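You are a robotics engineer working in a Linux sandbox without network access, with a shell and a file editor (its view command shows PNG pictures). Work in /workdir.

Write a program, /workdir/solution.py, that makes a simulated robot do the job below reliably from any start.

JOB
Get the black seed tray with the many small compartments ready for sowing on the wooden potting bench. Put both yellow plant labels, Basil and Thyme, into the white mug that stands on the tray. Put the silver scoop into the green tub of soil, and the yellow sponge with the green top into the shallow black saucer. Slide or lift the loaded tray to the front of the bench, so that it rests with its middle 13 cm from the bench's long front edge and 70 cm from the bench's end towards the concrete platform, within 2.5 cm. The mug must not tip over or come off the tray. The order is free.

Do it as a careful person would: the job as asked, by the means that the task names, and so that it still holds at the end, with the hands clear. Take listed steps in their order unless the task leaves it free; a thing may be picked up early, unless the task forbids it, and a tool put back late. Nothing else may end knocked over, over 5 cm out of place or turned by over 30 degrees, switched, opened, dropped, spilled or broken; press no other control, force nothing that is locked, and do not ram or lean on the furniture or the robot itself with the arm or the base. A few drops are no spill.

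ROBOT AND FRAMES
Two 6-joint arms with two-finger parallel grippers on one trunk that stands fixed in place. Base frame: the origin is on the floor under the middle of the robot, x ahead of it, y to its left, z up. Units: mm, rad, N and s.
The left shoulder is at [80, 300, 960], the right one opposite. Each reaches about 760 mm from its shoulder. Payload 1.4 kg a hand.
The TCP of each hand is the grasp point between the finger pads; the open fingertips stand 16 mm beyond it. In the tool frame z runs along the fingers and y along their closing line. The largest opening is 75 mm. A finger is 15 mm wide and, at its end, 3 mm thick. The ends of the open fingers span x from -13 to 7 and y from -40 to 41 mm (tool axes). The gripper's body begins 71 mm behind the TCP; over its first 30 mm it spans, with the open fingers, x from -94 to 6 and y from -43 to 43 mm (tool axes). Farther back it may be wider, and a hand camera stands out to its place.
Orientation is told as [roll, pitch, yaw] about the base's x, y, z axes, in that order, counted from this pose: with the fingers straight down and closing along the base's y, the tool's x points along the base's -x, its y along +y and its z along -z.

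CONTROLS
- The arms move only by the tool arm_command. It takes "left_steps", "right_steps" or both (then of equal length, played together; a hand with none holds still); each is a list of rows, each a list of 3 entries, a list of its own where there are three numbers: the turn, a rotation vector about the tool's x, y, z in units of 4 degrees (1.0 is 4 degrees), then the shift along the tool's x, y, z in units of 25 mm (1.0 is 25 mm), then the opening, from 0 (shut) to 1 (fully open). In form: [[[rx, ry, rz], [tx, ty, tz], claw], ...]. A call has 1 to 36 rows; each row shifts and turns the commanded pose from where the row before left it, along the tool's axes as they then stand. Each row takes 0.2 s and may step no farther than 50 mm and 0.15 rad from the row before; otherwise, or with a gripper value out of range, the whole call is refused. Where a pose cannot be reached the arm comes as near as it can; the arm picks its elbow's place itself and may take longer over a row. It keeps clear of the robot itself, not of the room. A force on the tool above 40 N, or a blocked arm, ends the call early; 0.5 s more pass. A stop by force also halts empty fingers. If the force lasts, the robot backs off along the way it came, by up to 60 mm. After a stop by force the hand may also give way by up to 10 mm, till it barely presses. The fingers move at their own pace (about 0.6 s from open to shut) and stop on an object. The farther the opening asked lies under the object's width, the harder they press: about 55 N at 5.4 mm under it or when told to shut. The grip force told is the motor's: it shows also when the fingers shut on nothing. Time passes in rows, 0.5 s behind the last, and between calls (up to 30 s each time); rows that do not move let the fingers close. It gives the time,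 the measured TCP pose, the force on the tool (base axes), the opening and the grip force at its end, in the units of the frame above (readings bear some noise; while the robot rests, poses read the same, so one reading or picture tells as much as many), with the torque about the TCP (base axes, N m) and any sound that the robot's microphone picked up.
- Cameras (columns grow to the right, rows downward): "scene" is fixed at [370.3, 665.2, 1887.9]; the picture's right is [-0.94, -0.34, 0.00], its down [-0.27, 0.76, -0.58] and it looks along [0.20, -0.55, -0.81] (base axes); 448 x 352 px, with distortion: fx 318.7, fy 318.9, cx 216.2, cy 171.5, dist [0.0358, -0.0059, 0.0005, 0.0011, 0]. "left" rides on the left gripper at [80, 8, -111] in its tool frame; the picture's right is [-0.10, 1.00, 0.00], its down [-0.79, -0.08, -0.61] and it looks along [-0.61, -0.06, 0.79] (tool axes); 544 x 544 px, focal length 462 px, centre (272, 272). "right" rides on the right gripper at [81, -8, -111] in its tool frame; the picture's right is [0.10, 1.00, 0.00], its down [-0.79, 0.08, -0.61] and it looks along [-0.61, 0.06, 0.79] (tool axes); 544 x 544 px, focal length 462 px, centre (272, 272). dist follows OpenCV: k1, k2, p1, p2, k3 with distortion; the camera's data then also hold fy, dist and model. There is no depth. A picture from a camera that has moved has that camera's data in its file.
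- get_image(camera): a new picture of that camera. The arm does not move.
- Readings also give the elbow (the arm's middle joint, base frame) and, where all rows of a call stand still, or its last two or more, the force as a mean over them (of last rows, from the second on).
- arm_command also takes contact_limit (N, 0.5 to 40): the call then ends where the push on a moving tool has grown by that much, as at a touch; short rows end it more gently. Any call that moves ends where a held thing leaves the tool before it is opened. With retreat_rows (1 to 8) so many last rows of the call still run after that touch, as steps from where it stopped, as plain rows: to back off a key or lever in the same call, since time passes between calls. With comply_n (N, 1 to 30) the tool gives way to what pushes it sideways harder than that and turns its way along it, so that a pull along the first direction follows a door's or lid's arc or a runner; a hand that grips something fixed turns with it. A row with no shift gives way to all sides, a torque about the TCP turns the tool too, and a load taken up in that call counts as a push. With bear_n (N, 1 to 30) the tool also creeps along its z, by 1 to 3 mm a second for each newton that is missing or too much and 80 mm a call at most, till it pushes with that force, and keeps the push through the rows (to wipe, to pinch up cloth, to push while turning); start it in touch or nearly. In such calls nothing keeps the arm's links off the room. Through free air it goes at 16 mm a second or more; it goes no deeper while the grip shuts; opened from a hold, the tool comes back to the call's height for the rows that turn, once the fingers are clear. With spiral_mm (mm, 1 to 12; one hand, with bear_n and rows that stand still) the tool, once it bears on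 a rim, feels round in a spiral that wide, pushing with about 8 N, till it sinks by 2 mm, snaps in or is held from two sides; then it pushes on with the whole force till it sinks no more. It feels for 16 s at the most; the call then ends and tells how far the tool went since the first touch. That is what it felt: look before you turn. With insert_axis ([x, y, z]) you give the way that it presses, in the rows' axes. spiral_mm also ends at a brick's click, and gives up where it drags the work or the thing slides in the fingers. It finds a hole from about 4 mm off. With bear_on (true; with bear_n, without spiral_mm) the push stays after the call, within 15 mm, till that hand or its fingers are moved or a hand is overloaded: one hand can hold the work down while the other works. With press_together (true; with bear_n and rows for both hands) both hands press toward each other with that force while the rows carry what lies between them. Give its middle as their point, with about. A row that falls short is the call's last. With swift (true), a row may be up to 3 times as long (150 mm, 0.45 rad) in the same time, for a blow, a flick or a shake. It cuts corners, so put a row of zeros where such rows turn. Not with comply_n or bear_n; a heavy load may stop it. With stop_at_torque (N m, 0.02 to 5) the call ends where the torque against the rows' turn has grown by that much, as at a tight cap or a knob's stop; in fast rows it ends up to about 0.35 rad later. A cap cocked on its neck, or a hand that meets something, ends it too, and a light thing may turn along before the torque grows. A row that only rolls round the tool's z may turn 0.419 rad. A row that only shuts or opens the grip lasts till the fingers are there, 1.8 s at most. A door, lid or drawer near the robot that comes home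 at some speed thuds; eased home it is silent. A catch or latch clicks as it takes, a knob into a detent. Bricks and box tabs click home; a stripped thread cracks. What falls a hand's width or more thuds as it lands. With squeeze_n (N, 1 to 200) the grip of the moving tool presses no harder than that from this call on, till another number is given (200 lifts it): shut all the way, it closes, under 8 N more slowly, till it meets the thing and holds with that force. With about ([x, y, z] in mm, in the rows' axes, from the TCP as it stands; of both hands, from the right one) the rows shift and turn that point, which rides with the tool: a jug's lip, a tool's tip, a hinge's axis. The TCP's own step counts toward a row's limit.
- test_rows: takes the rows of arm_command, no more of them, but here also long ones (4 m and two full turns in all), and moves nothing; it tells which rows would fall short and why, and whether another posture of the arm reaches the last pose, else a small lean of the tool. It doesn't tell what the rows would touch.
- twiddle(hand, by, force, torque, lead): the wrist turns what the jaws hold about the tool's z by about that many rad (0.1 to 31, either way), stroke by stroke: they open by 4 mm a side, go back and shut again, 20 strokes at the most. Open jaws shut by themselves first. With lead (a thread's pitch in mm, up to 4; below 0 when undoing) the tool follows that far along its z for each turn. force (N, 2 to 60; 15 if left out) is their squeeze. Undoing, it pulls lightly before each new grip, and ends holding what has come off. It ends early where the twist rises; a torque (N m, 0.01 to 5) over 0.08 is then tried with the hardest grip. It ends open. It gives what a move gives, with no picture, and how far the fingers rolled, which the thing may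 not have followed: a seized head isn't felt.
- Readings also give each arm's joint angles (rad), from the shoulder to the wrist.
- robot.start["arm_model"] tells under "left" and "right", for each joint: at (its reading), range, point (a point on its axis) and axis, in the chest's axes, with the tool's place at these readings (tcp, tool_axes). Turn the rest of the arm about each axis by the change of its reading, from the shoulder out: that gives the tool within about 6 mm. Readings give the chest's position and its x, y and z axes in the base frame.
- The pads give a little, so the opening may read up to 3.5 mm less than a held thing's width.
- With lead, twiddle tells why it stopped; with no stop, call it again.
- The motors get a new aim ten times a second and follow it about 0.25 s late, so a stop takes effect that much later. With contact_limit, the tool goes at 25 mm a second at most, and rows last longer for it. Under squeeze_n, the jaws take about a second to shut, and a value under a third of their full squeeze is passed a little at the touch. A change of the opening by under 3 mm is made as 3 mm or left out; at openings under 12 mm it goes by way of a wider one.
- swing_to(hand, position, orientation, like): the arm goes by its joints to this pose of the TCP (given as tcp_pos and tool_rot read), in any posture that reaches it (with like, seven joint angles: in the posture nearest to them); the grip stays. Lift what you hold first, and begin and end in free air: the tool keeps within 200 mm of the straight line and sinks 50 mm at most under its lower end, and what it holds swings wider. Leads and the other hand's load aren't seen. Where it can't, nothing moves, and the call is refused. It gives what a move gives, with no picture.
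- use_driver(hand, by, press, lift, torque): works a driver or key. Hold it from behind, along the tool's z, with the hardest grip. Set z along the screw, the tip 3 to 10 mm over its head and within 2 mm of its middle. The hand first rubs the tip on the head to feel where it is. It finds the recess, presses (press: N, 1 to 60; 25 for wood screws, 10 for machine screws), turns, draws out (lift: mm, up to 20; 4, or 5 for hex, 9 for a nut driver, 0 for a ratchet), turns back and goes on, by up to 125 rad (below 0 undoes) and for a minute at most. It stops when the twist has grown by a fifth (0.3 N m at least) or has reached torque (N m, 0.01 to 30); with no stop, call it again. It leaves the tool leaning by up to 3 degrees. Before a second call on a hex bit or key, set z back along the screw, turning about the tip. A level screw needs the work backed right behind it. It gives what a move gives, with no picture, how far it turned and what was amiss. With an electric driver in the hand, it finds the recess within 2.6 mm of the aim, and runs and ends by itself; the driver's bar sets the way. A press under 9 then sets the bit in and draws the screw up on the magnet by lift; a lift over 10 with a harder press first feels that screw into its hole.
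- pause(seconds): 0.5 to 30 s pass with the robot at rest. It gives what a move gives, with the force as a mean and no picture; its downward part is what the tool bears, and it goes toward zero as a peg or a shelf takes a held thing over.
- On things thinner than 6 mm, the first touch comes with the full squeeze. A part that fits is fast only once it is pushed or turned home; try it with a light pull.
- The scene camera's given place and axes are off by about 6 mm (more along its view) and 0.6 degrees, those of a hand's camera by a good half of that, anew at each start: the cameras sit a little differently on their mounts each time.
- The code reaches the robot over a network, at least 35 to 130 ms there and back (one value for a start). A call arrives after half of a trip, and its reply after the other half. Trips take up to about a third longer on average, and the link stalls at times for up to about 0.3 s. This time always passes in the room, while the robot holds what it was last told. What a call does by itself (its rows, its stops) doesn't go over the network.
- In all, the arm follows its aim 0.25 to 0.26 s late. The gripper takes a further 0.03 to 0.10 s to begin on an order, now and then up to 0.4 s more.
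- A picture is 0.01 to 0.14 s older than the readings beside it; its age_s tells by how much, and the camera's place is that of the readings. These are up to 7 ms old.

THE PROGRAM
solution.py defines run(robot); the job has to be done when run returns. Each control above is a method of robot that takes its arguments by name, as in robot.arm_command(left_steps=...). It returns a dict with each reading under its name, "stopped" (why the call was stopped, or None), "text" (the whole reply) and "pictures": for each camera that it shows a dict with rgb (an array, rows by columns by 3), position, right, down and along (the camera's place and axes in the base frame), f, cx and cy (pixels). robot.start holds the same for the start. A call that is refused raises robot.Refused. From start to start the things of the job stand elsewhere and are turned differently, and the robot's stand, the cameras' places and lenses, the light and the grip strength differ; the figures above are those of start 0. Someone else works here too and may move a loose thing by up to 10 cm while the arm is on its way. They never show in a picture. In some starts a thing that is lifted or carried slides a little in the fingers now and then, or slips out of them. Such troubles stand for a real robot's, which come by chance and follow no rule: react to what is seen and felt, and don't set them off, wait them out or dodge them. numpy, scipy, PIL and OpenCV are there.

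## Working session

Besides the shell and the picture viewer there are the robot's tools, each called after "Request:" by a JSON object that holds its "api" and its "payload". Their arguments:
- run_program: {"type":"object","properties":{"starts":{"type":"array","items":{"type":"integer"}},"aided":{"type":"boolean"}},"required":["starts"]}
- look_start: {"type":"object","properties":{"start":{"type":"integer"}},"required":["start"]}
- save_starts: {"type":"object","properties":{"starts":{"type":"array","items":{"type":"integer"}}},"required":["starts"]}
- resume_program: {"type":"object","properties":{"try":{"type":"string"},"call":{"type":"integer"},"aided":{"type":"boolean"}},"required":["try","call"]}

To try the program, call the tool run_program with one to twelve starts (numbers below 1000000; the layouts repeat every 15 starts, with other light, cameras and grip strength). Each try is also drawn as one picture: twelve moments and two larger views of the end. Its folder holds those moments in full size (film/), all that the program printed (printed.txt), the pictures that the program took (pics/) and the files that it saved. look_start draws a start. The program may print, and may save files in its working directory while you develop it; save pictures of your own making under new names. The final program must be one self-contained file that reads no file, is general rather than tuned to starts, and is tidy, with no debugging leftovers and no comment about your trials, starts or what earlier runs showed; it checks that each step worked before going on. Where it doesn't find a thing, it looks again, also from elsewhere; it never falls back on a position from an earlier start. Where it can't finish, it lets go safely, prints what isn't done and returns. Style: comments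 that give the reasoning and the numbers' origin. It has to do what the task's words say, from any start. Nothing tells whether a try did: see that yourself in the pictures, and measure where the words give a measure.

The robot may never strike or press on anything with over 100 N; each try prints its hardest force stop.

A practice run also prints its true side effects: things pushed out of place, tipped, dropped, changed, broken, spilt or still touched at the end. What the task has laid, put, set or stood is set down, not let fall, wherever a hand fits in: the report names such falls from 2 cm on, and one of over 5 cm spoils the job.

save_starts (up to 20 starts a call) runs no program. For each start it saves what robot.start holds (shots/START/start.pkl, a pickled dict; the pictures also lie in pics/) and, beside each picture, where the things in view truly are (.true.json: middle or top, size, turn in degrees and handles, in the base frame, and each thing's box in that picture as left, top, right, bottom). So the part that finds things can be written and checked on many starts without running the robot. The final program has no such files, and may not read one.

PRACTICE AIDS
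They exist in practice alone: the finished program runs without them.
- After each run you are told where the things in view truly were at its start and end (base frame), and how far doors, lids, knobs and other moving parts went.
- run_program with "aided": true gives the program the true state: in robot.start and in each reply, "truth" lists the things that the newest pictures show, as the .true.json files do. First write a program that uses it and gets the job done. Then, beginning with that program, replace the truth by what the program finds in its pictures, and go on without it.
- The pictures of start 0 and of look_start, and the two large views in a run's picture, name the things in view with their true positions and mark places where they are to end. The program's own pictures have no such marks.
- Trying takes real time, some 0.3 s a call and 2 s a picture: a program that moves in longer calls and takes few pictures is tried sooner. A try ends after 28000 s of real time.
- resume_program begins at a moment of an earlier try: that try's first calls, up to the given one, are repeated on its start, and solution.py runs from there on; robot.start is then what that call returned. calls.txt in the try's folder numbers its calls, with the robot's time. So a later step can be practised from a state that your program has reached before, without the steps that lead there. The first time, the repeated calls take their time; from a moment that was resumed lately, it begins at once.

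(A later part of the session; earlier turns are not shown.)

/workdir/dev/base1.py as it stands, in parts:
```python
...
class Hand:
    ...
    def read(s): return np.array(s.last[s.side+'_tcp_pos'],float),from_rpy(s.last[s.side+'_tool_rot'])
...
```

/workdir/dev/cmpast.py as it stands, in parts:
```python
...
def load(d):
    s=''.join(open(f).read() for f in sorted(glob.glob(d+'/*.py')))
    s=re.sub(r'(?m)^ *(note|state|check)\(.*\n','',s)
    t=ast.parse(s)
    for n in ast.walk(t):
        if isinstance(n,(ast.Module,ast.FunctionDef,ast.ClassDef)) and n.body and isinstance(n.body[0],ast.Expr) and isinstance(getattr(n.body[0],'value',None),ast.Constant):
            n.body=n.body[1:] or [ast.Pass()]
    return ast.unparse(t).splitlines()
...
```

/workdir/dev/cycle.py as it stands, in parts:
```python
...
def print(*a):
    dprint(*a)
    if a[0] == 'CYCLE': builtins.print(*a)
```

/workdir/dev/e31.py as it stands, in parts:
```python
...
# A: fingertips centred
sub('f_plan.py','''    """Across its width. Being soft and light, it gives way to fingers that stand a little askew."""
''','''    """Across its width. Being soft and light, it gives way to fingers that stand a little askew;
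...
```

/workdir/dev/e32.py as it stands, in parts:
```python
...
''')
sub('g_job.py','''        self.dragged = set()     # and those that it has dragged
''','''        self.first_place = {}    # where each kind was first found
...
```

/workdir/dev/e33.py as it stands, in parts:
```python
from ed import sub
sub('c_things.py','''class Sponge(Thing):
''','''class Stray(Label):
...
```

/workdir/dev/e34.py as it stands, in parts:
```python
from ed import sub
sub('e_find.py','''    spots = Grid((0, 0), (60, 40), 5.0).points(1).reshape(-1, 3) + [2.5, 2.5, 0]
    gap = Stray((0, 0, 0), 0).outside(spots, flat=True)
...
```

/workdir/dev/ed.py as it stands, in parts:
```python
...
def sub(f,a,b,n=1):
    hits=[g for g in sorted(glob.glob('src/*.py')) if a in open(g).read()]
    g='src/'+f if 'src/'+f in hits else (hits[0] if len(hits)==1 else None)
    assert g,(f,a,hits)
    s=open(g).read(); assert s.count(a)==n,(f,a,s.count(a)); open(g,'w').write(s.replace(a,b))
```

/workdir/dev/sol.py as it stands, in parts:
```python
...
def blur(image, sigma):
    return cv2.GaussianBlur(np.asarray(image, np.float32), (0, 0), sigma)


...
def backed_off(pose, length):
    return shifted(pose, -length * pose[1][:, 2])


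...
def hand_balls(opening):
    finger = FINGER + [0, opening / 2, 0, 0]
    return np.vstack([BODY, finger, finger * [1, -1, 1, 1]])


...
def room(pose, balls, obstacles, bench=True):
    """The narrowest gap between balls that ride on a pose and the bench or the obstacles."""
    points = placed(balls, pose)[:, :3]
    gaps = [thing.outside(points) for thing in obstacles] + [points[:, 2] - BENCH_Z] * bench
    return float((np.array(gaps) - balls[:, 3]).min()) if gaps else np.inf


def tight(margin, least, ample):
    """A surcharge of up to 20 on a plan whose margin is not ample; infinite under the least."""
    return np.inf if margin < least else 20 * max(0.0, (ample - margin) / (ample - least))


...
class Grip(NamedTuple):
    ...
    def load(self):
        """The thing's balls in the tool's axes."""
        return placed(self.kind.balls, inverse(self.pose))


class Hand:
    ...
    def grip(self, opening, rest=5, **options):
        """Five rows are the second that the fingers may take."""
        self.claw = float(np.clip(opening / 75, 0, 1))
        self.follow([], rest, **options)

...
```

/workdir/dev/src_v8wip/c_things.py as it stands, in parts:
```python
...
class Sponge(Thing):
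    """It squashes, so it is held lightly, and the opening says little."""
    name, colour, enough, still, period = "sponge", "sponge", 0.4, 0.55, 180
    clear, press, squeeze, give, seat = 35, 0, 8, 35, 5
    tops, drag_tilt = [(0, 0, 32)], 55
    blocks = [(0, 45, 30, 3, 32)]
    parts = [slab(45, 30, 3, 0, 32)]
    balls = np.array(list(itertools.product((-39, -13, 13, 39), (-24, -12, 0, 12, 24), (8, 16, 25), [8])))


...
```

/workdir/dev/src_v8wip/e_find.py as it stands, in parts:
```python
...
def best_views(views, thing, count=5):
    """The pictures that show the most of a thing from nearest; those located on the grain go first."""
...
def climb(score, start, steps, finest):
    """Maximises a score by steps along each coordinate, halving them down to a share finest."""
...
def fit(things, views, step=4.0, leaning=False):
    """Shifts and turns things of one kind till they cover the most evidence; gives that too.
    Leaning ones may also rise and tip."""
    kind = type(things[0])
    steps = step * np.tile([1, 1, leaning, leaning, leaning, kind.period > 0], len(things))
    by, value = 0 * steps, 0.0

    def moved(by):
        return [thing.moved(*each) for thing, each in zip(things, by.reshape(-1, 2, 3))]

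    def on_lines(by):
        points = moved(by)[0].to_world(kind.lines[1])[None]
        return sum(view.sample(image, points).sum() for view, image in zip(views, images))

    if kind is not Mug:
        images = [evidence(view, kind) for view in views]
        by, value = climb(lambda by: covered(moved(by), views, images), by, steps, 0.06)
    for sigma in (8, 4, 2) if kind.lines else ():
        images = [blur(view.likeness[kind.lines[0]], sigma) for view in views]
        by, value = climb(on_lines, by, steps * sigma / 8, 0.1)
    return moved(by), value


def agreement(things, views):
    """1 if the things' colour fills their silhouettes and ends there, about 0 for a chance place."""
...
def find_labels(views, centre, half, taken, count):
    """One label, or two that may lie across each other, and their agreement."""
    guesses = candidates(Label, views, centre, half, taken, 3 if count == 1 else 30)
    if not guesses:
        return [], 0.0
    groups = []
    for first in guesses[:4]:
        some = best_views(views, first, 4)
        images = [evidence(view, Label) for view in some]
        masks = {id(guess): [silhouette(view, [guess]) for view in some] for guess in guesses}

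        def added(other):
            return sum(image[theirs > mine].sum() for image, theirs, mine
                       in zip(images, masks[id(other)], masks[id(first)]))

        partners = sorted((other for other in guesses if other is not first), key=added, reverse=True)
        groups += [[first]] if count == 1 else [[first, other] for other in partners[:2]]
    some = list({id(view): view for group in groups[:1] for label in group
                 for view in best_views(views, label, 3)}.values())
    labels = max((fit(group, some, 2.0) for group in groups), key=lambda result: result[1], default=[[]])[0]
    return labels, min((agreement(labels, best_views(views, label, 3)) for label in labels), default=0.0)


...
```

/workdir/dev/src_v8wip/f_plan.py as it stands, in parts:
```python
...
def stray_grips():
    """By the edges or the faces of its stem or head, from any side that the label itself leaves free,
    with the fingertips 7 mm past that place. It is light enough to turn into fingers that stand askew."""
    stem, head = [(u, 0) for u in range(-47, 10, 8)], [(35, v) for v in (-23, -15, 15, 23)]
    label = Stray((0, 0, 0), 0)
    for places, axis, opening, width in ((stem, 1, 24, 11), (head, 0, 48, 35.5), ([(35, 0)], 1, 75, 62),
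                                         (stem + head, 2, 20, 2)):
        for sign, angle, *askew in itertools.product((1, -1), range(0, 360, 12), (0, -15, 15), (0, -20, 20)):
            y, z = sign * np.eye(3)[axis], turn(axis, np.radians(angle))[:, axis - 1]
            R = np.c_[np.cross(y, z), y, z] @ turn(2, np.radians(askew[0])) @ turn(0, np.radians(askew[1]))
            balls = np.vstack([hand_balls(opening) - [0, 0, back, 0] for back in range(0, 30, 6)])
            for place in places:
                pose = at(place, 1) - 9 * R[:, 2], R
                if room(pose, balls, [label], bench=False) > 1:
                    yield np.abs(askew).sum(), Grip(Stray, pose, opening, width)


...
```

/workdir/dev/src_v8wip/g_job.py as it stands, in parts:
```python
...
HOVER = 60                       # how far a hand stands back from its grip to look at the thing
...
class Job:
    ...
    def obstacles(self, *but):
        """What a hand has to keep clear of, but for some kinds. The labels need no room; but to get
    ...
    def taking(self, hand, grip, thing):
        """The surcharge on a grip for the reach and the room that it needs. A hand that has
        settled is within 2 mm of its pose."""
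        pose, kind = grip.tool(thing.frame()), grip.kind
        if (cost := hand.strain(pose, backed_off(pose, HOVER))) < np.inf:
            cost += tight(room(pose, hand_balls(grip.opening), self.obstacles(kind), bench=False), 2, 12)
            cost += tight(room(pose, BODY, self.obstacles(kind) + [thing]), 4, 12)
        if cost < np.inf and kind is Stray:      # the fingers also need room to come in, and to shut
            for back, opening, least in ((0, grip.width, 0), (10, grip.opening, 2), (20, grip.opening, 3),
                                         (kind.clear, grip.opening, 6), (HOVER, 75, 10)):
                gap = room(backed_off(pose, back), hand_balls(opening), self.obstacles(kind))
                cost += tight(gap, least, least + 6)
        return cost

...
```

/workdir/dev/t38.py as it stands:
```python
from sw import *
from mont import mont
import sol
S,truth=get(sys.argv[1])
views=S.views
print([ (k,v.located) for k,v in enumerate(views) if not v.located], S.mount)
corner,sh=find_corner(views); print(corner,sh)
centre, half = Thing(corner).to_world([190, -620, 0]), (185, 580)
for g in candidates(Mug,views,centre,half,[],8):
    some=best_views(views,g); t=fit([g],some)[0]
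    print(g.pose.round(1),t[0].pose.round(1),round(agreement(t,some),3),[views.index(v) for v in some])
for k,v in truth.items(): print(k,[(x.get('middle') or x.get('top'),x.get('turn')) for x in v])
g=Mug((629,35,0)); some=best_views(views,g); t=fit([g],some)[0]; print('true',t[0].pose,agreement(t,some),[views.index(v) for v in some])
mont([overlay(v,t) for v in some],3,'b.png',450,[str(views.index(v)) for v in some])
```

```bash
cd /workdir/dev; cat plan3.py plan4.py plan5.py; cat dbg.py drop2.py picked.py
```

```text
# offline: find and plan stray labels in cached surveys
from plan2 import *
from frompics import get2
from sw import get, overlay
import os,pickle
def stray_job(name):
    S=get2(name) if os.path.exists(f'sw2/{name}.pkl') else get(name)[0]
    j=Job.__new__(Job); j.left=FH('left',S); j.right=FH('right',S); j.hands=j.right,j.left
    for h in j.hands: h.held=None; h.reply={h.side+'_opening':75}
    j.things={}; j.under=[]; j.in_mug=1; j.picked={Label,Sponge}; j.first_place={}
    f=f'st/{name}.things'
    if os.path.exists(f): j.corner,th,j.in_mug=pickle.load(open(f,'rb')); j.things={getattr(sol,k):getattr(sol,k)(*v) for k,v in th.items()}
    else:
        j.corner=find_corner(S.views)[0]; j.locate_all(S.views)
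        pickle.dump((j.corner,{k.__name__:(v.pose,v.z,v.axes) for k,v in j.things.items()},j.in_mug),open(f,'wb'))
    return j
GR=list(stray_grips())
def plan_stray(j,verbose=True):
    th=j.things[Stray]; t=time.process_time(); known={}
    def pl(h,g):
        key=h.side,id(g)
        if key not in known: known[key]=j.placing(h,g,j.things[Mug],stray_places(j.things[Mug],h.side,j.in_mug))
        return known[key]
    opts=[(c,(h,g)) for h in j.hands for c,g in GR]
    c,o=cheapest(opts,lambda o:j.taking(*o,th),lambda o:pl(*o)[0])
    if o is None: return None,'NONE takeable=%d %.0fs'%(len(known),time.process_time()-t)
    h,g=o; pose=g.tool(th.frame()); i=pl(h,g)[1][0]; f=g.frame(i)
    return o,'%s c%.0f (take %.0f) w%.0f at %s tilt %.0f -> tilt %.0f u %s z %.0f  n=%d %.0fs'%(h.side,c,j.taking(h,g,th),g.width,(g.pose[0]+8*g.pose[1][:,2]).round(),tilt_of(pose[1]),tilt_of(i[1]),f[1][:,0].round(2),f[0][2],len(known),time.process_time()-t)
if __name__=='__main__':
  print(len(GR))
  for name in sys.argv[1:]:
    j=stray_job(name); print(name,[k.__name__ for k in j.things],'in mug',j.in_mug)
    if Stray in j.things: print('   ',j.things[Stray].frame()[0].round(),'ear',j.things[Ear].yaw,plan_stray(j)[1],flush=True)
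from plan3 import *
for name in sys.argv[1:]:
    j=stray_job(name); th=j.things[Stray]; obs=j.obstacles(Stray); rows=[]
    for h in j.hands:
        for c,g in GR:
            pose=g.tool(th.frame())
            if h.strain(pose,backed_off(pose,HOVER))<np.inf:
                gaps=[room(backed_off(pose,b),hand_balls(o),obs) for b,o in((0,g.opening),(0,g.width),(10,g.opening),(20,g.opening),(30,g.opening),(60,75))]
                rows.append((min(gaps[0]-2,gaps[1]),h.side,g.width,(g.pose[0]+8*g.pose[1][:,2]).round(),round(tilt_of(pose[1])),np.round(gaps,1)))
    print(name,len(rows),'reachable')
    for r in sorted(rows,key=lambda r:-r[0])[:8]: print('  ',*r[1:])
# offline: how many synthetic strays can be taken
from plan3 import *
import plan3
def takeable(j,GR=GR):
    th=j.things[Stray]; opts=[(c,(h,g)) for h in j.hands for c,g in GR]
    return cheapest(opts,lambda o:j.taking(*o,th))
def strays(j,rng,n):
    tray,mug=j.things[Tray],j.things[Mug]; out=[]
    while len(out)<n:
        if len(out)%2==0:
            c=tray.to_world([(rng.integers(6)-2.5)*53.2,(rng.integers(4)-1.5)*52.5,0]); yaw=tray.yaw+45+90*rng.integers(4)
            R=turn(2,np.radians(yaw))@turn(1,np.radians(25.5))@turn(0,np.pi/2); p=at(c-27*heading(yaw),933); kind='cell'
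        else:
            p=at(mug.xy+rng.uniform(-130,130,2),930); R=turn(2,rng.uniform(0,6.28)); kind='flat'
            if tray.outside(p+20*R[:,0],flat=True)>-8: continue
        s=Stray.in_space((p,R)); pts=placed(Label.balls,s.frame())[:,:3]
        if np.linalg.norm(p[:2]-mug.xy)>135 or np.linalg.norm(pts[:,:2]-mug.xy,axis=1).min()<47: continue
        out.append((kind,s))
    return out
if __name__=='__main__':
  t=time.time(); print(len(GR),'grips')
  for n in map(int,sys.argv[1:]):
    j=job_of(n); j.things[Sponge]=Sponge(j.things[Saucer].pose); rng=np.random.default_rng(n); base=dict(j.things)
    for kind,s in strays(j,rng,4):
        r=[]
        for slid in (0,1):
            j.things=dict(base); way=j.tray_way()*slid
            for k in (Tray,Mug): j.things[k]=k(base[k].pose+way)
            j.things[Stray]=s.moved(way); j.things[Ear]=Ear(at(j.things[Mug].xy,0)); t=time.process_time()
            c,o=takeable(j); r.append('NONE' if o is None else '%s c%.0f w%.0f'%(o[0].side,c,o[1].width)); r[-1]+=' %.0fs'%(time.process_time()-t)
            if o: break
        j.things=dict(base); print(n,kind,(s.xy-base[Mug].xy).round(),round(s.yaw),r,flush=True)
import pickle, os, time, builtins
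DBG = open('debug.txt', 'w', buffering=1)
def dprint(*a): builtins.print(*a, file=DBG)
np.set_printoptions(suppress=True, linewidth=200, precision=1)
def pack(r):
    if not r.get('pictures'): return r
    return {**r, 'pictures': {k: {**v, 'rgb': np.asarray(v['rgb'])} for k, v in r['pictures'].items()}}
class Spy:
    def __init__(s, robot):
        s.r = robot; s.start = robot.start; s.Refused = robot.Refused; s.truth = {}; s.f = open('log.pkl', 'wb')
        s.note('start', {}, robot.start)
    def note(s, name, kw, r):
        pickle.dump((name, kw, r), s.f); s.f.flush()
        if r.get('truth'):
            t = r['truth']; t = t['things'] if isinstance(t, dict) else t
            d = {}
            for x in t: d.setdefault(x['name'], []).append(x)
            s.truth.update(d)
    def __getattr__(s, name):
        f = getattr(s.r, name)
        def call(**kw):
            r = f(**kw); s.note(name, kw, r); return r
        return call
def state(h, tag=''):
    r = h.reply; p, R = h.pose(); s = h.side
    dprint(tag, 't', r['time_s'], 'true', p, 'read-aim', h.reading()[0] - h.aim[0], np.degrees(rot_vector(h.reading()[1] @ h.aim[1].T)), 'roll %.1f' % np.degrees(np.arcsin(R[2, 1])), 'F', r[s + '_contact_force'], 'open', r[s + '_opening'], r[s + '_grip_force'], r['stopped'], [v for k, v in r.items() if 'reach' in k or 'sound' in k])
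def labels(spy): return [(x['centre'], x['yaw'], x['tilt'], x['foot_top_z']) for x in spy.truth['plant label']]
def note(*a): dprint(*[round(x,2) if isinstance(x,float) else x for x in a])
def check(job, tag, hand, vessel):
    spy = job.left.robot
    if not spy.truth: return
    vn, tn = {Mug: ('enamel mug', 'plant label'), Saucer: ('black pot saucer', 'sponge'), Tub: ('green soil tub', 'soil scoop')}[vessel]
    m = at(spy.truth[vn][0]['centre'], 880) - [16 * (vessel is Mug), 0, 0]
    dprint(' ', tag, 'truth', [(np.array(x['centre']) - m, x.get('tilt'), x.get('foot_top_z')) for x in spy.truth[tn]], 'believed', None if hand.held is None else hand.held.frame(hand.pose())[0] - at(job.things[vessel].xy, 880))
main = run
def run(robot): main(Spy(robot))
SEEN = open('seen.pkl', 'wb')
_seen_again, _look, _survey_bench = Job.seen_again, Hand.look, Job.survey_bench
def _look2(self, *a):
    v = _look(self, *a); self.last_view = v; return v
def _seen2(self, hand, kind, *a):
    old = self.things[kind]; under = [l.pose for l in self.under]; r = _seen_again(self, hand, kind, *a); v = hand.last_view
    pickle.dump(dict(kind=kind.__name__, pose=old.pose, z=old.z, axes=old.axes, under=under, c=v.c, R=v.R, f=v.f, centre=v.centre, rgb=v.rgb, free=v.free, ok=r is not None), SEEN); SEEN.flush(); return r
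def _survey2(self):
    v = _survey_bench(self); spy = self.left.robot
    dprint('survey at', self.left.reply['time_s'], 'in_mug', self.in_mug, labels(spy) if spy.truth else ''); return v
Hand.look, Job.seen_again, Job.survey_bench = _look2, _seen2, _survey2

def print(*a): builtins.print(*a); dprint(*a)
# practice only: let labels fall on purpose near the mug, again and again
import random
RNG = random.Random()
DROPS = [4]
_go, _init = Job.go, Job.__init__
def _init2(self, robot):
    _init(self, robot); RNG.seed(int(np.asarray(robot.start['pictures']['scene']['rgb']).sum()))
    self.skip = RNG.random() < 0.6
def _go2(self, hand, pose, near=None, step=32):
    if not (hand.held and near is Mug and DROPS[0] > 0 and not (self.skip and self.in_mug == 0)):
        return _go(self, hand, pose, near, step)
    DROPS[0] -= 1
    for _ in range(30):
        way = RNG.uniform(0, 70) * heading(RNG.uniform(20, 160)); goal = shifted(pose, way)
        if hand.strain(goal) < np.inf and room(goal, hand.balls(), self.obstacles(Mug) + [self.brim(Mug)]) > 8: break
    follow = hand.follow
    def falling(path, rest=0, **o):
        del hand.follow
        k = int((len(path) - 3) * RNG.uniform(0.62, 0.95))
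        follow(path[:k]); p, R = hand.held.frame(hand.pose()); dprint('DROP', p - self.things[Mug].frame()[0], R[:, 0] * 100)
        hand.claw = min(1, (hand.held.width + 14) / 75); follow(path[k:k + 3], 3); hand.claw = 0; follow([], 8)
        raise Failed('dropped on purpose')
    hand.follow = falling
    _go(self, hand, goal, near, step)
Job.go, Job.__init__
def _init2(self, robot):
    _init(self, robot); RNG.seed(int(np.asarray(robot.start['pictures']['scene']['rgb']).sum()))
    self.skip = RNG.random() < 0.6
def _go2(self, hand, pose, near=None, step=32):
    if not (hand.held and near is Mug and DROPS[0] > 0 and not (self.skip and self.in_mug == 0)):
        return _go(self, hand, pose, near, step)
    DROPS[0] -= 1
    for _ in range(30):
        way = RNG.uniform(30, 85) * heading(RNG.uniform(0, 360)); goal = shifted(pose, way + 5 * UP)
        if hand.strain(goal) < np.inf and room(goal, hand.balls(), self.obstacles(Mug) + [self.brim(Mug)]) > 8: break
    _go(self, hand, goal, near, step); p, R = hand.held.frame(hand.pose()); dprint('DROP', p - self.things[Mug].frame()[0], R[:, 0] * 100)
    hand.claw = min(1, (hand.held.width + 14) / 75); hand.follow([], 4); hand.claw = 0; hand.follow([], 8)
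    raise Failed('dropped on purpose')
Job.go, Job.__init__ = _go2, _init2
def main(robot):
    job, fails = Job(robot), 0
    for _ in range(10):
        try:
            job.clear_hands(); undone = job.undone(job.survey_bench())
            dprint('KNOWN', job.in_mug, job.things[Mug].xy, [(k.__name__, job.things[k].frame()[0], job.things[k].axes[:, 0] * 100) for k in (Stray, Label) if k in job.things])
            steps = [s for s in undone if s in (job.put_sponge, job.lay_stray, job.put_labels)]
            if not steps: break
            for step in steps:
                step(); job.clear_hands()
        except TROUBLE as reason:
            print(f"{reason}"[:70])
            fails = 0 if "purpose" in str(reason) or "back on" in str(reason) else fails + 1
            if fails == 2 or 'no grip' in str(reason): break
    job.clear_hands()
# practice only: for resumed tries in which labels and sponge have been handled before
_initp = Job.__init__
def _initp2(self, robot):
    _initp(self, robot); self.picked |= {Label, Sponge}
Job.__init__ = _initp2
```

```bash
cd /workdir/dev; ls qa_*; J=/tmp/bash_jobs.1000/7715b760ab2d; cat $J/stdout $J/stderr; cat $J/rc; ps aux | grep q1.py | head -3
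```

```text
agent    23561  0.0  0.0   4320  2660 ?        S    01:43   0:00 grep q1.pyls: cannot access 'qa_*': No such file or directory
cat: /tmp/bash_jobs.1000/7715b760ab2d/rc: No such file or directory
```

```bash
cd /workdir/dev; cat > e35.py <<'E'
from ed import sub
sub('e_find.py','''    for sigma in (8, 4, 2) if kind.lines else ():
        images = [blur(view.likeness[kind.lines[0]], sigma) for view in views]
        by, value = climb(on_lines, by, steps * sigma / 8, 0.1)
''','''    first = by                   # lettering behind the thing may lure a coarse fit away from this
    for sigma in (8, 4, 2) if kind.lines else ():
        images = [blur(view.likeness[kind.lines[0]], sigma) for view in views]
        by, value = max((climb(on_lines, start, steps * sigma / 8, 0.1) for start in (by, first)),
                        key=lambda result: result[1])
''')
sub('f_plan.py','''    for places, axis, opening, width in ((stem, 1, 24, 11), (head, 0, 48, 35.5), ([(35, 0)], 1, 75, 62),
                                         (stem + head, 2, 20, 2)):
''','''    for places, axis, opening, width in ((stem, 1, 24, 11), (head, 0, 48, 35.5), (stem + head, 2, 20, 2)):
''')
sub('g_job.py','''        if cost < np.inf and kind is Stray:      # the fingers also need room to come in, and to shut
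            for back, opening, least in ((0, grip.width, 0), (10, grip.opening, 2), (20, grip.opening, 3),
                                         (kind.clear, grip.opening, 6), (HOVER, 75, 10)):
                gap = room(backed_off(pose, back), hand_balls(opening), self.obstacles(kind))
                cost += tight(gap, least, least + 6)
''','''        if cost < np.inf and kind is Stray:      # room to come in, and to shut on nothing without catching a rib
            for back, openings, least in ((0, range(0, grip.opening, 8), 0), (10, [grip.opening], 2),
                                          (20, [grip.opening], 3), (30, [grip.opening], 6), (HOVER, [75], 10)):
                balls = np.vstack([hand_balls(opening) for opening in openings])
                cost += tight(room(backed_off(pose, back), balls, self.obstacles(kind)), least, least + 6)
''')
E
python3 e35.py; echo ok
```

```text
ok
```

```bash
cd /workdir/dev; J=/tmp/bash_jobs.1000/7715b760ab2d; cat $J/stdout $J/stderr | tail; cat > q2.py <<'E'
import pickle,sys,numpy as np
D=sum((pickle.load(open(f'{sys.argv[1]}_{k}.pkl','rb')) for k in (0,1)),[]); D.sort(key=lambda d:d['name']); print(len(D))
rows=[]
for d in D:
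    for count,poses,q,per in d['calls']:
        if not poses: continue
        rows.append((d['name'],count,q,*[min(p['pair'][n] for p in per) for n in (3,4,5)],[np.round(p).tolist() for p in poses],d['truth']))
import collections
for i,nm in ((2,'old'),(3,'p3'),(4,'p4'),(5,'p5')):
    print(nm,np.histogram([r[i] for r in rows],np.r_[-1,np.arange(0.3,1.01,0.05)])[0])
for r in rows:
    if 0.5<r[2]<0.85 or 0.6<r[4]<0.85:
        print(r[0][4:],r[1],'%.2f | %.2f %.2f %.2f'%r[2:6],r[6],[(x['centre'],x.get('yaw')) for x in r[7] or [] if x['centre'][2]<950])
for k in ('mug','tray','tub','saucer','brush','sponge'):
    s=sorted((d['Q'][k][1],d['name'][4:]) for d in D if k in d['Q']); print(k,[(round(a,2),b) for a,b in s[:6]])
E
python3 q2.py qa
```

```text
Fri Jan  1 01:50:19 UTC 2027
300
old [326   0   0   0   0   0   3   3   4  13  13  13   8  94 123]
p3 [326   0   0   0   0   0   0   4   3  10  12  11   8  79 147]
p4 [326   0   0   0   0   0   0   4   1   4  16  14   7  67 161]
p5 [326   0   0   0   0   0   0   1   2   4  16  12  10  61 168]
start35_0 1 0.67 | 0.71 0.78 0.78 [[501.0, -200.0, 97.0]] [([510.0, -170.0, 883.0], 0.0), ([503.0, -194.0, 881.0], 8.0)]
start41_0 1 0.59 | 0.61 0.61 0.69 [[512.0, -176.0, 96.0]] [([510.0, -170.0, 884.0], 0.0), ([519.0, -202.0, 881.0], 6.0)]
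start42_0 1 0.81 | 0.82 0.82 0.85 [[506.0, -169.0, 92.0]] [([510.0, -170.0, 883.0], 0.0), ([552.0, -164.0, 881.0], 145.0)]
start36_0 1 0.77 | 0.77 0.78 0.78 [[510.0, -279.0, 90.0]] [([510.0, -270.0, 883.0], 0.0), ([476.0, -294.0, 881.0], -2.0)]
start36_1 1 0.77 | 0.83 0.83 0.83 [[476.0, -301.0, 86.0]] [([512.0, -273.0, 883.0], 1.0), ([476.0, -294.0, 881.0], -3.0)]
start37_0 1 0.69 | 0.72 0.78 0.78 [[515.0, -267.0, 95.0]] [([511.0, -268.0, 883.0], 3.0), ([494.0, -295.0, 881.0], -75.0)]
start32_3 2 0.77 | 0.80 0.80 0.87 [[450.0, -61.0, -11.0], [518.0, -75.0, 168.0]] [([447.0, -63.0, 881.0], -101.0)]
start32_4 2 0.76 | 0.81 0.84 0.87 [[517.0, -75.0, 169.0], [449.0, -61.0, -11.0]] [([447.0, -63.0, 881.0], -101.0)]
start34_1 2 0.83 | 0.87 0.87 0.87 [[510.0, -164.0, 92.0], [603.0, -54.0, 7.0]] [([510.0, -170.0, 881.0], 1.0), ([592.0, -66.0, 894.0], 85.0)]
start34_2 2 0.78 | 0.80 0.83 0.83 [[722.0, -124.0, 114.0], [635.0, -83.0, 75.0]] [([722.0, -133.0, 881.0], 23.0), ([592.0, -66.0, 894.0], 86.0)]
start34_2 1 0.71 | 0.74 0.74 0.74 [[639.0, -82.0, 76.0]] [([722.0, -133.0, 881.0], 23.0), ([592.0, -66.0, 894.0], 86.0)]
start34_3 2 0.78 | 0.78 0.82 0.82 [[722.0, -125.0, 114.0], [635.0, -83.0, 76.0]] [([722.0, -133.0, 881.0], 23.0), ([592.0, -66.0, 894.0], 86.0)]
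start34_4 2 0.78 | 0.80 0.83 0.83 [[724.0, -125.0, 114.0], [635.0, -84.0, 74.0]] [([722.0, -133.0, 881.0], 23.0), ([592.0, -66.0, 894.0], 86.0)]
start50_0 1 0.71 | 0.78 0.78 0.78 [[501.0, -201.0, 97.0]] [([510.0, -170.0, 883.0], 0.0), ([503.0, -194.0, 881.0], 8.0)]
start51_0 1 0.74 | 0.74 0.84 0.84 [[476.0, -301.0, 86.0]] [([510.0, -270.0, 883.0], 0.0), ([476.0, -294.0, 881.0], -2.0)]
start52_0 1 0.73 | 0.74 0.81 0.81 [[514.0, -268.0, 96.0]] [([511.0, -268.0, 883.0], 3.0), ([494.0, -295.0, 881.0], -75.0)]
start56_0 1 0.57 | 0.60 0.60 0.66 [[512.0, -177.0, 97.0]] [([510.0, -170.0, 884.0], 0.0), ([519.0, -202.0, 881.0], 6.0)]
start46_2 1 0.79 | 0.82 0.84 0.84 [[560.0, -167.0, 90.0]] [([559.0, -170.0, 881.0], 0.0), ([574.0, -201.0, 883.0], -31.0)]
start46_3 1 0.75 | 0.75 0.75 0.75 [[560.0, -168.0, 90.0]] [([559.0, -170.0, 881.0], 0.0), ([574.0, -201.0, 883.0], -31.0)]
start46_4 1 0.73 | 0.75 0.75 0.76 [[560.0, -167.0, 90.0]] [([559.0, -170.0, 881.0], 0.0), ([574.0, -201.0, 883.0], -31.0)]
start55_1 1 0.71 | 0.73 0.74 0.76 [[495.0, -123.0, 89.0]] [([509.0, -120.0, 883.0], -2.0), ([520.0, -180.0, 881.0], 0.0)]
start57_1 1 0.84 | 0.86 0.89 0.89 [[546.0, -161.0, -125.0]] [([510.0, -170.0, 883.0], 0.0), ([552.0, -164.0, 881.0], 145.0)]
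start64_2 1 0.81 | 0.83 0.83 0.83 [[509.0, -163.0, 92.0]] [([509.0, -170.0, 881.0], 1.0), ([492.0, -221.0, 883.0], -74.0)]
start66_0 1 0.80 | 0.84 0.84 0.85 [[475.0, -302.0, 87.0]] [([510.0, -270.0, 883.0], 0.0), ([476.0, -294.0, 881.0], -2.0)]
start67_0 1 0.83 | 0.87 0.87 0.87 [[496.0, -294.0, 15.0]] []
start70_0 1 0.71 | 0.73 0.74 0.74 [[495.0, -122.0, 89.0]] []
start71_0 1 0.64 | 0.66 0.66 0.71 [[510.0, -171.0, 94.0]] []
start72_0 1 0.80 | 0.80 0.80 0.81 [[505.0, -168.0, 92.0]] []
start74_0 1 0.84 | 0.86 0.86 0.93 [[500.0, -217.0, 90.0]] []
start80_0 1 0.67 | 0.71 0.78 0.78 [[501.0, -201.0, 97.0]] []
start81_0 2 0.83 | 0.96 0.96 0.97 [[511.0, -280.0, 89.0], [476.0, -302.0, 87.0]] []
start81_0 1 0.74 | 0.77 0.77 0.77 [[511.0, -280.0, 90.0]] []
start82_0 1 0.83 | 0.89 0.89 0.89 [[497.0, -293.0, 15.0]] []
start86_0 1 0.64 | 0.64 0.64 0.70 [[511.0, -173.0, 96.0]] []
start87_0 1 0.81 | 0.82 0.82 0.84 [[505.0, -169.0, 92.0]] []
start88_0 1 0.71 | 0.75 0.76 0.76 [[507.0, -125.0, 91.0]] []
start95_0 1 0.75 | 0.78 0.78 0.78 [[501.0, -200.0, 97.0]] []
start95_1 1 0.75 | 0.78 0.78 0.78 [[501.0, -201.0, 96.0]] []
start96_0 2 0.83 | 0.97 0.97 0.97 [[511.0, -279.0, 89.0], [476.0, -302.0, 87.0]] []
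start96_0 1 0.76 | 0.78 0.78 0.78 [[510.0, -280.0, 90.0]] []
start101_0 1 0.55 | 0.60 0.60 0.64 [[512.0, -179.0, 96.0]] []
start97_0 1 0.77 | 0.79 0.79 0.79 [[516.0, -267.0, 95.0]] []
start102_0 1 0.82 | 0.83 0.83 0.86 [[505.0, -168.0, 92.0]] []
start105_0 1 0.77 | 0.84 0.95 0.95 [[489.0, -238.0, 97.0]] []
start17_0 2 0.85 | 0.97 0.98 0.98 [[523.0, -229.0, 90.0], [512.0, -169.0, 89.0]] [([509.0, -170.0, 883.0], -2.0), ([520.0, -230.0, 881.0], 0.0)]
start20_0 1 0.67 | 0.68 0.78 0.79 [[501.0, -201.0, 97.0]] [([510.0, -170.0, 883.0], 0.0), ([503.0, -194.0, 881.0], 8.0)]
start22_0 1 0.74 | 0.76 0.82 0.82 [[514.0, -267.0, 95.0]] [([511.0, -268.0, 883.0], 3.0), ([494.0, -295.0, 881.0], -75.0)]
start23_0 2 0.73 | 0.91 0.91 0.95 [[525.0, -225.0, 90.0], [514.0, -166.0, 90.0]] [([509.0, -170.0, 883.0], -2.0), ([520.0, -230.0, 881.0], 0.0)]
start23_0 1 0.64 | 0.69 0.76 0.76 [[514.0, -166.0, 90.0]] [([509.0, -170.0, 883.0], -2.0), ([520.0, -230.0, 881.0], 0.0)]
mug [(0.02, 'start23_0'), (0.18, 'start83_0'), (0.19, 'start31_2'), (0.21, 'start83_2'), (0.23, 'start31_1'), (0.23, 'start31_1')]
tray [(0.55, 'start106_2'), (0.57, 'start83_5'), (0.58, 'start37_0'), (0.59, 'start106_0'), (0.59, 'start92_0'), (0.6, 'start106_1')]
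tub [(0.58, 'start92_1'), (0.58, 'start107_1'), (0.6, 'start40_2'), (0.61, 'start106_5'), (0.62, 'start93_1'), (0.62, 'start40_1')]
saucer [(0.56, 'start76_3'), (0.56, 'start76_5'), (0.56, 'start31_2'), (0.57, 'start76_4'), (0.57, 'start16_1'), (0.57, 'start76_2')]
brush [(0.35, 'start95_2'), (0.64, 'start67_0'), (0.65, 'start44_3'), (0.65, 'start21_2'), (0.65, 'start36_2'), (0.66, 'start81_1')]
sponge [(0.43, 'start57_2'), (0.44, 'start71_1'), (0.45, 'start51_1'), (0.46, 'start78_1'), (0.46, 'start95_2'), (0.46, 'start79_5')]
```

```bash
cd /workdir/dev; cat > q3.py <<'E'
import pickle,sys,numpy as np
D=sum((pickle.load(open(f'{sys.argv[1]}_{k}.pkl','rb')) for k in (0,1)),[]); D.sort(key=lambda d:d['name'])
ins=[(round(d['Q']['sponge'][1],2),d['name']) for d in D if 'Sponge' in d['things'] and np.linalg.norm(d['things']['Sponge'][:2]-d['things']['Saucer'][:2])<45]
out=[(round(d['Q']['sponge'][1],2),d['name']) for d in D if not('Sponge' in d['things'] and np.linalg.norm(d['things']['Sponge'][:2]-d['things']['Saucer'][:2])<45)]
print(len(ins),np.percentile([a for a,_ in ins],[0,2,10,50,90,100])); print(len(out),sorted(out)[:5])
s=sorted((round(d['Q']['scoop'][1],2),d['name']) for d in D if 'scoop' in d['Q']); print(len(s),s[:8])
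print('one on bench, two fitted:',[(d['name'],round(d['calls'][0][2],2)) for d in D if d['truth'] and sum(x['centre'][2]<920 for x in d['truth'])==1 and d['calls'][0][2]>0.3])
E
python3 q3.py qa
cat > e36.py <<'E'
from ed import sub
sub('e_find.py','''    """One label, or two that may lie across each other, and their agreement."""
''','''    """One label, or two that may lie across each other, and their agreement. That is judged by the
    plainest two pictures of each, as from some sides the lamp's glare pales them."""
    def plainest(label):
        some = best_views(views, label, 4)
        return max(agreement(labels, pair) for pair in itertools.combinations(some, min(2, len(some))))

''')
sub('e_find.py','''    return labels, min((agreement(labels, best_views(views, label, 3)) for label in labels), default=0.0)
''','''    return labels, min(map(plainest, labels), default=0.0)
''')
E
python3 e36.py; python3 build.py; python3 t38.py 043_start23_0 | sed -n 3p
```

```text
179 [0.43  0.46  0.49  0.57  0.612 0.73 ]
121 [(0.7, '015_start35_6'), (0.72, '017_start34_3'), (0.72, '017_start34_4'), (0.74, '015_start35_4'), (0.79, '017_start34_1')]
193 [(0.18, '029_start90_0'), (0.25, '015_start44_0'), (0.26, '015_start44_1'), (0.27, '040_start106_0'), (0.27, '040_start106_1'), (0.28, '030_start92_0'), (0.3, '015_start44_2'), (0.3, '026_start81_0')]
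one on bench, two fitted: [('015_start35_1', 0.97), ('017_start32_3', 0.77), ('017_start32_4', 0.76)]
[631.8  40.2   0. ] [631.4  39.1   0. ] 0.217 [6, 13, 3, 2, 14]
```

```bash
cd /workdir/dev; python3 - <<'E'
from ed import sub
sub('c_things.py','"sponge", "sponge", 0.4, 0.55, 180','"sponge", "sponge", 0.35, 0.55, 180')
E
python3 build.py; sed -n 1,30p plan2.py; export OMP_NUM_THREADS=1 OPENBLAS_NUM_THREADS=1; (python3 plan5.py 0 1 2 3 4 5 6 > o1.txt 2>&1 & python3 plan5.py 7 9 10 12 13 14 8 > o2.txt 2>&1; wait); cat o1.txt o2.txt
```

```text
# offline: run the planning of each step with a fake robot
from plan1 import *
class Stop(Exception): pass
def dry(j,step):
    out=[]
    def note(*a):
        if a[0] in('drag','plan'): out.append(' '.join(str(np.round(x)) if not isinstance(x,str) else x for x in a))
    sol.note=note; sol.state=lambda *a:None
    def go(hand,pose,*a,**k):
        if out and out[-1].startswith('plan'): raise Stop
    j.go=go; j.park=lambda h:None; j.seen_again=lambda h,k,w:j.things[k]; j.search=lambda *a:None
    for h in j.hands:
        h.pose=lambda h=h:own_pose(h,PARKED)
        for m in('grip','move','settle','advance'): setattr(h,m,lambda *a,**k:None)
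    t=time.process_time()
    try: step()
    except Stop: pass
    except Failed as e: out.append('FAILED %s'%e)
    return '; '.join(out)+' %.0fs'%(time.process_time()-t)
if __name__=='__main__':
  for n in map(int,sys.argv[2:]):
    j=job_of(n); r=[]
    if 'S' in sys.argv[1]: r.append(dry(j,j.put_sponge)); j.things[Sponge]=Sponge(j.things[Saucer].pose)
    if 'L' in sys.argv[1]:
        r.append(dry(j,j.put_labels)); j.things[Label]=j.under.pop(); j.in_mug=1; r.append(dry(j,j.put_labels))
    if 'C' in sys.argv[1]: r.append(dry(j,j.put_scoop))
    print(n,'\n     '.join(r),flush=True)
6938 grips
Traceback (most recent call last):
  File "/workdir/dev/plan5.py", line 23, in <module>
    j=job_of(n); j.things[Sponge]=Sponge(j.things[Saucer].pose); rng=np.random.default_rng(n); base=dict(j.things)
  File "/workdir/dev/plan1.py", line 5, in job_of
    S,th=scene(n); j=Job.__new__(Job); j.left=FH('left',S); j.right=FH('right',S); j.hands=j.right,j.left
         ~~~~~^^^
  File "/workdir/dev/plan0.py", line 8, in scene
    S=load(n); th={k:find(k,S.views,(600,0),(150,540))[0] for k in (Tray,Mug,Sponge,Saucer,Tub,Scoop,Brush)}
                            ^^^^^^^
AttributeError: 'list' object has no attribute 'views'
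6938 grips
Traceback (most recent call last):
  File "/workdir/dev/plan5.py", line 23, in <module>
    j=job_of(n); j.things[Sponge]=Sponge(j.things[Saucer].pose); rng=np.random.default_rng(n); base=dict(j.things)
  File "/workdir/dev/plan1.py", line 5, in job_of
    S,th=scene(n); j=Job.__new__(Job); j.left=FH('left',S); j.right=FH('right',S); j.hands=j.right,j.left
         ~~~~~^^^
  File "/workdir/dev/plan0.py", line 8, in scene
    S=load(n); th={k:find(k,S.views,(600,0),(150,540))[0] for k in (Tray,Mug,Sponge,Saucer,Tub,Scoop,Brush)}
  File "/workdir/dev/replay.py", line 7, in load
    out=[]; f=open(path,'rb')
              ~~~~^^^^^^^^^^^
OSError: [Errno 9] Bad file descriptor
```

```bash
cd /workdir/dev; cat plan0.py plan1.py; head -20 replay.py; ls st | head -40
```

```text
from sw import *
import itertools
class FH(Hand):
    def __init__(s,side,S): s.side=side; s.survey=S; s.bias=np.zeros(3); s.load=np.zeros((0,4))
def scene(n):
    import os
    if os.path.exists(f'T{n}.pkl'): return pickle.load(open(f'T{n}.pkl','rb'))
    S=load(n); th={k:find(k,S.views,(600,0),(150,540))[0] for k in (Tray,Mug,Sponge,Saucer,Tub,Scoop,Brush)}
    L=find_labels(S.views,(560,-180),(130,200),2)[0]; vs=best_views(S.views,L[0],3)
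    if edge_shown(L[0],L[1],vs)<edge_shown(L[1],L[0],vs): L=L[::-1]
    th['labels']=L; th['corner']=find_corner(S.views)[0]
    if n==21: th[Scoop]=find(Scoop,S.views,(500,300),(100,100))[0]
    S.views=[]; S.pairs=[]
    pickle.dump((S,th),open(f'T{n}.pkl','wb')); return S,th
if __name__=='__main__':
  for n in range(15,30):
    S,th=scene(n); h=FH('right',S); sp=th[Sponge]; obs=[th[k] for k in (Tray,Mug,Saucer,Brush)]
    ok=[]
    for flip,tilt,roll,mis,u in itertools.product((0,180),range(0,61,5),(0,-10,10,-20,20),(0,-10,10),(0,-15,-25)):
        R=turn(2,np.radians(sp.yaw+flip+mis))@turn(0,np.radians(roll))@attitude(0,tilt); p=at(sp.xy+u*heading(sp.yaw+flip)[:2],902)
        sl=h.slack((p,R))
        if sl>0.08 and room((p,R),hand_balls(75),obs)>3: ok.append((abs(roll)+abs(mis)*1.5,tilt,roll,mis,u,sl))
    ok.sort(); c=ok[0][0] if ok else None
    d=sp.xy-[80,-300]; ds=th[Saucer].xy-[80,-300]
    tm=min([t for t in range(0,70,5) if h.slack((at(th[Saucer].xy-15*ds/np.linalg.norm(ds),908),attitude(bearing(ds),t)))>0.08],default=None)
    print(n,'r %.0f delta %.0f'%(np.linalg.norm(d),wrap(sp.yaw-bearing(d),180)),'cost',c,sorted({o[1:4] for o in ok if o[0]==c}),'saucer r %.0f'%np.linalg.norm(ds),tm)
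from plan0 import *
import sol
sol.note=lambda *a:None
def job_of(n):
    S,th=scene(n); j=Job.__new__(Job); j.left=FH('left',S); j.right=FH('right',S); j.hands=j.right,j.left
    j.things={k:k(v.pose) for k,v in th.items() if not isinstance(k,str)}; L=[Label(l.pose) for l in th['labels']]; j.things[Label]=L[0]; j.under=L[1:]; j.corner=th['corner']; j.in_mug=0
    for h in j.hands: h.held=None; h.reply={h.side+'_opening':75}
    return j
def tilt_of(R): return np.degrees(np.arccos(-R[2,2]))
def desc(g): return '%s%s'%(g.pose[0].round(),np.degrees(Rotation.from_matrix(g.pose[1]@FINGERS_DOWN).as_euler("yxz")).round())
def plan(j,hand,vessel,grips,places):
    t=time.time(); pl=lambda g:j.placing(hand,g,j.things[vessel],places(g))
    c,g=cheapest(grips,lambda g:j.taking(hand,g,j.things[g.kind]),lambda g:pl(g)[0])
    if g is None: return 'NONE take=%s %.0fs'%(cheapest(grips,lambda g:j.taking(hand,g,j.things[g.kind]))[0],time.time()-t)
    i=pl(g)[1][0]; f=g.frame(i); pose=g.tool(j.things[g.kind].frame())
    arms=[Arm(hand,p) for p in (own_pose(hand,PARKED),pose,backed_off(pose,60),*pl(g)[1])]; m=j.things[vessel].to_world([0,0,vessel.hollow[3]])
    post=j.viewpoint(j.other(hand),m,arms)
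    return 'c%.0f %s -> t%.0f z%.0f y%.0f p%.0f r%.0f eye %s %.0fs'%(c,desc(g),tilt_of(i[1]),i[0][2],bearing(f[1][:,0]),np.degrees(np.arcsin(f[1][2,0])),np.degrees(np.arcsin(f[1][2,1])),post and (post[0]+post[1]@[80,0,-111]-m).round(),time.time()-t)
if __name__=='__main__':
  for n in map(int,sys.argv[2:]):
    j=job_of(n); out=[]
    if 'L' in sys.argv[1]:
      for k in range(2):
        out.append(plan(j,j.right,Mug,list(label_grips(j.things[Label],j.under,'right')),lambda g:label_places(g,j.things[Mug],'right',k)))
        if j.under: j.things[Label]=j.under.pop()
    if 'S' in sys.argv[1]: out.append(plan(j,j.right,Saucer,list(sponge_grips()),lambda g:sponge_places(g,j.things[Saucer],'right')))
    if 'C' in sys.argv[1]: out.append(plan(j,j.left,Tub,list(scoop_grips()),lambda g:scoop_places(j.things[Tub])))
    if 'T' in sys.argv[1]:
        for k in (Sponge,Scoop): del j.things[k]
        t=time.time()
        try: h,g=j.plan_slide(); out.append('%s %s way %s %.0fs'%(h.side,desc(g),j.tray_way()[:2].round(),time.time()-t))
        except Failed as e: out.append(str(e))
    print(n,' | '.join(out))
from sol import *
import pickle,time,sys
from mont import mont
np.set_printoptions(suppress=True,linewidth=200,precision=1)
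def rd(r,side): return (np.array(r[side+'_tcp_pos']),Rotation.from_euler('xyz',r[side+'_tool_rot']).as_matrix()@FINGERS_DOWN)
def load(path):
    out=[]; f=open(path,'rb')
    while True:
        try: x=pickle.load(f)
        except Exception: break
        if isinstance(x,list): return x
        out.append(x)
    return out
def pictures(path):
    l=load(path); last=l[0][2]
    for n,kw,r in l[1:]:
        if 'left_tcp_pos' in r: last=r
        if n=='get_image': yield kw['camera'],r['pictures'][kw['camera']],last,r.get('truth')
014_start30_0.pkl
014_start30_1.pkl
014_start31_0.pkl
014_start31_1.pkl
014_start31_2.pkl
014_start32_0.pkl
014_start32_1.pkl
014_start33_0.pkl
014_start33_1.pkl
014_start34_0.pkl
014_start34_1.pkl
015_start35_0.pkl
015_start35_1.pkl
015_start35_2.pkl
015_start35_3.pkl
015_start35_4.pkl
015_start35_5.pkl
015_start35_6.pkl
015_start38_0.pkl
015_start38_1.pkl
015_start39_0.pkl
015_start39_1.pkl
015_start39_2.pkl
015_start40_0.pkl
015_start40_1.pkl
015_start40_2.pkl
015_start40_3.pkl
015_start40_4.pkl
015_start40_5.pkl
015_start41_0.pkl
015_start41_1.pkl
015_start41_2.pkl
015_start41_3.pkl
015_start41_4.pkl
015_start41_5.pkl
015_start42_0.pkl
015_start42_1.pkl
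015_start42_2.pkl
015_start42_3.pkl
015_start42_4.pkl
```

```bash
cd /workdir/dev; export OMP_NUM_THREADS=1 OPENBLAS_NUM_THREADS=1; (python3 plan5.py 15 16 17 18 19 20 21 > o1.txt 2>&1 & python3 plan5.py 22 23 24 25 27 28 29 > o2.txt 2>&1; wait); cat o1.txt o2.txt | cut -c1-90
```

```text
6938 grips
15 cell [126. -43.] 141 ['right c34 w11 1s']
15 flat [-118.   19.] 53 ['left c73 w2 4s']
15 cell [-87.  94.] 51 ['right c0 w2 0s']
15 flat [89. 14.] -21 ['NONE 4s', 'NONE 4s']
16 cell [20. 91.] -39 ['left c0 w2 0s']
16 flat [-106.  -39.] -136 ['left c37 w2 4s']
16 cell [-87.  93.] 52 ['right c0 w2 0s']
16 flat [-87. -27.] 100 ['NONE 4s', 'NONE 3s']
17 cell [-49.  82.] -128 ['left c20 w11 1s']
17 flat [-13. 109.] -67 ['left c34 w11 3s']
17 cell [72. 96.] -38 ['left c0 w2 0s']
17 flat [-77. -37.] -50 ['left c51 w11 4s']
18 cell [58. 94.] -129 ['left c35 w2 2s']
18 flat [ 61. 106.] -40 ['left c30 w11 3s']
18 cell [20. 90.] -39 ['left c0 w2 0s']
18 flat [33. 75.] 3 ['NONE 4s', 'NONE 4s']
19 cell [68.  5.] 142 ['right c31 w11 1s']
19 flat [-49. 108.] -26 ['left c35 w11 3s']
19 cell [121.  11.] 142 ['NONE 2s', 'NONE 2s']
19 flat [-10. 118.] 133 ['left c34 w11 2s']
20 cell [-31. 100.] 50 ['right c20 w11 2s']
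20 flat [80. 81.] 2 ['NONE 4s', 'NONE 4s']
20 cell [119.  46.] -130 ['NONE 2s', 'NONE 3s']
20 flat [-95.  53.] -139 ['NONE 3s', 'NONE 4s']
21 cell [-47.  99.] 140 ['left c0 w2 0s']
21 flat [125. -20.] 40 ['NONE 4s', 'NONE 2s']
21 cell [22. 91.] -40 ['left c0 w2 1s']
21 flat [118. -41.] 159 ['right c59 w2 2s']
6938 grips
22 cell [116.  49.] -128 ['NONE 2s', 'NONE 2s']
22 flat [-107.   40.] 165 ['NONE 3s', 'NONE 3s']
22 cell [-74. -25.] -39 ['left c0 w2 1s']
22 flat [91. 88.] 19 ['NONE 4s', 'NONE 4s']
23 cell [-44. 105.] -38 ['left c0 w2 0s']
23 flat [-113.  -12.] 108 ['left c60 w11 3s']
23 cell [-107.   59.] 142 ['left c0 w2 0s']
23 flat [69. 90.] -22 ['NONE 2s', 'NONE 4s']
24 cell [-96.  43.] 140 ['left c0 w2 0s']
24 flat [18. 97.] 31 ['NONE 4s', 'NONE 4s']
24 cell [60. 94.] -130 ['NONE 2s', 'left c26 w11 2s']
24 flat [83. 55.] 147 ['NONE 2s', 'NONE 2s']
25 cell [78. 58.] 51 ['NONE 2s', 'NONE 3s']
25 flat [-38.  74.] 53 ['NONE 4s', 'NONE 4s']
25 cell [116.  62.] 141 ['left c32 w2 1s']
25 flat [45. 69.] 6 ['left c120 w11 3s']
27 cell [-88.  93.] 52 ['right c0 w2 0s']
27 flat [-46. 112.] -76 ['left c39 w11 4s']
27 cell [84. -7.] -38 ['NONE 3s', 'NONE 3s']
27 flat [-54. 115.] 145 ['NONE 3s', 'left c39 w2 4s']
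28 cell [ 21. 105.] 51 ['left c31 w11 2s']
28 flat [-44.  98.] -18 ['left c58 w11 4s']
28 cell [ 74. 110.] 51 ['left c33 w2 2s']
28 flat [120. -41.] 64 ['right c14 w11 1s']
29 cell [69. -9.] -128 ['left c37 w11 3s']
29 flat [-68.  75.] -138 ['NONE 3s', 'NONE 3s']
29 cell [ 70. 112.] 52 ['left c41 w11 3s']
29 flat [115. -46.] 178 ['right c49 w2 2s']
```

```bash
cd /workdir/dev; cat > mkfinal.sh <<'E'
# the final text, without touching ../solution.py
python3 - <<'P'
import glob,re
src=''.join(open(f).read() for f in sorted(glob.glob('src/*.py')))
open('final.py','w').write(re.sub(r'(?m)^ *(note|state|check)\(.*\n','',src))
P
E
sh mkfinal.sh; awk 'length>110 {print FILENAME": "NR": "$0}' final.py; cat unused.py; wc -l final.py; python3 -m pyflakes final.py 2>&1 | head
```

```text
final.py: 692:         across = np.minimum(np.abs(u[..., None] - self.ribs_u).min(-1), np.abs(v[..., None] - self.ribs_v).min(-1))
final.py: 728:     arc = np.array([(48 + 24 * np.cos(angle), 0, 42 + 24 * np.sin(angle)) for angle in np.arange(-1, 1.1, 0.1)])
final.py: 1705:         views = without(views, [self.things[other] for other in (Sponge, Tray, Tub, Stray) if other in self.things]
final.py: 1793:         if cost < np.inf and kind is Stray:      # room to come in, and to shut on nothing without catching a rib
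final.py: 1795:                                           (20, [grip.opening], 3), (30, [grip.opening], 6), (HOVER, [75], 10)):
import ast,re,collections
s=open('../solution.py').read(); t=ast.parse(s)
names=collections.Counter()
for n in ast.walk(t):
    if isinstance(n,ast.Name) and isinstance(n.ctx,ast.Load): names[n.id]+=1
    if isinstance(n,ast.Attribute) and isinstance(n.ctx,ast.Load): names[n.attr]+=1
defs=set()
for n in ast.walk(t):
    if isinstance(n,(ast.FunctionDef,ast.ClassDef)): defs.add(n.name)
    if isinstance(n,ast.Name) and isinstance(n.ctx,ast.Store): defs.add(n.id)
    if isinstance(n,ast.Attribute) and isinstance(n.ctx,ast.Store): defs.add(n.attr)
    if isinstance(n,ast.alias): defs.add((n.asname or n.name).split('.')[0])
print('never loaded',sorted(d for d in defs if not names[d]))
for f in ast.walk(t):
    if isinstance(f,ast.FunctionDef):
        loads={n.id for n in ast.walk(f) if isinstance(n,ast.Name) and isinstance(n.ctx,ast.Load)}
        st={n.id for n in ast.walk(f) if isinstance(n,ast.Name) and isinstance(n.ctx,ast.Store)}|{a.arg for a in f.args.args}
        if st-loads-{'_','self'}: print(f.name,st-loads-{'_'})
2129 final.py
python3.13: No module named pyflakes
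```

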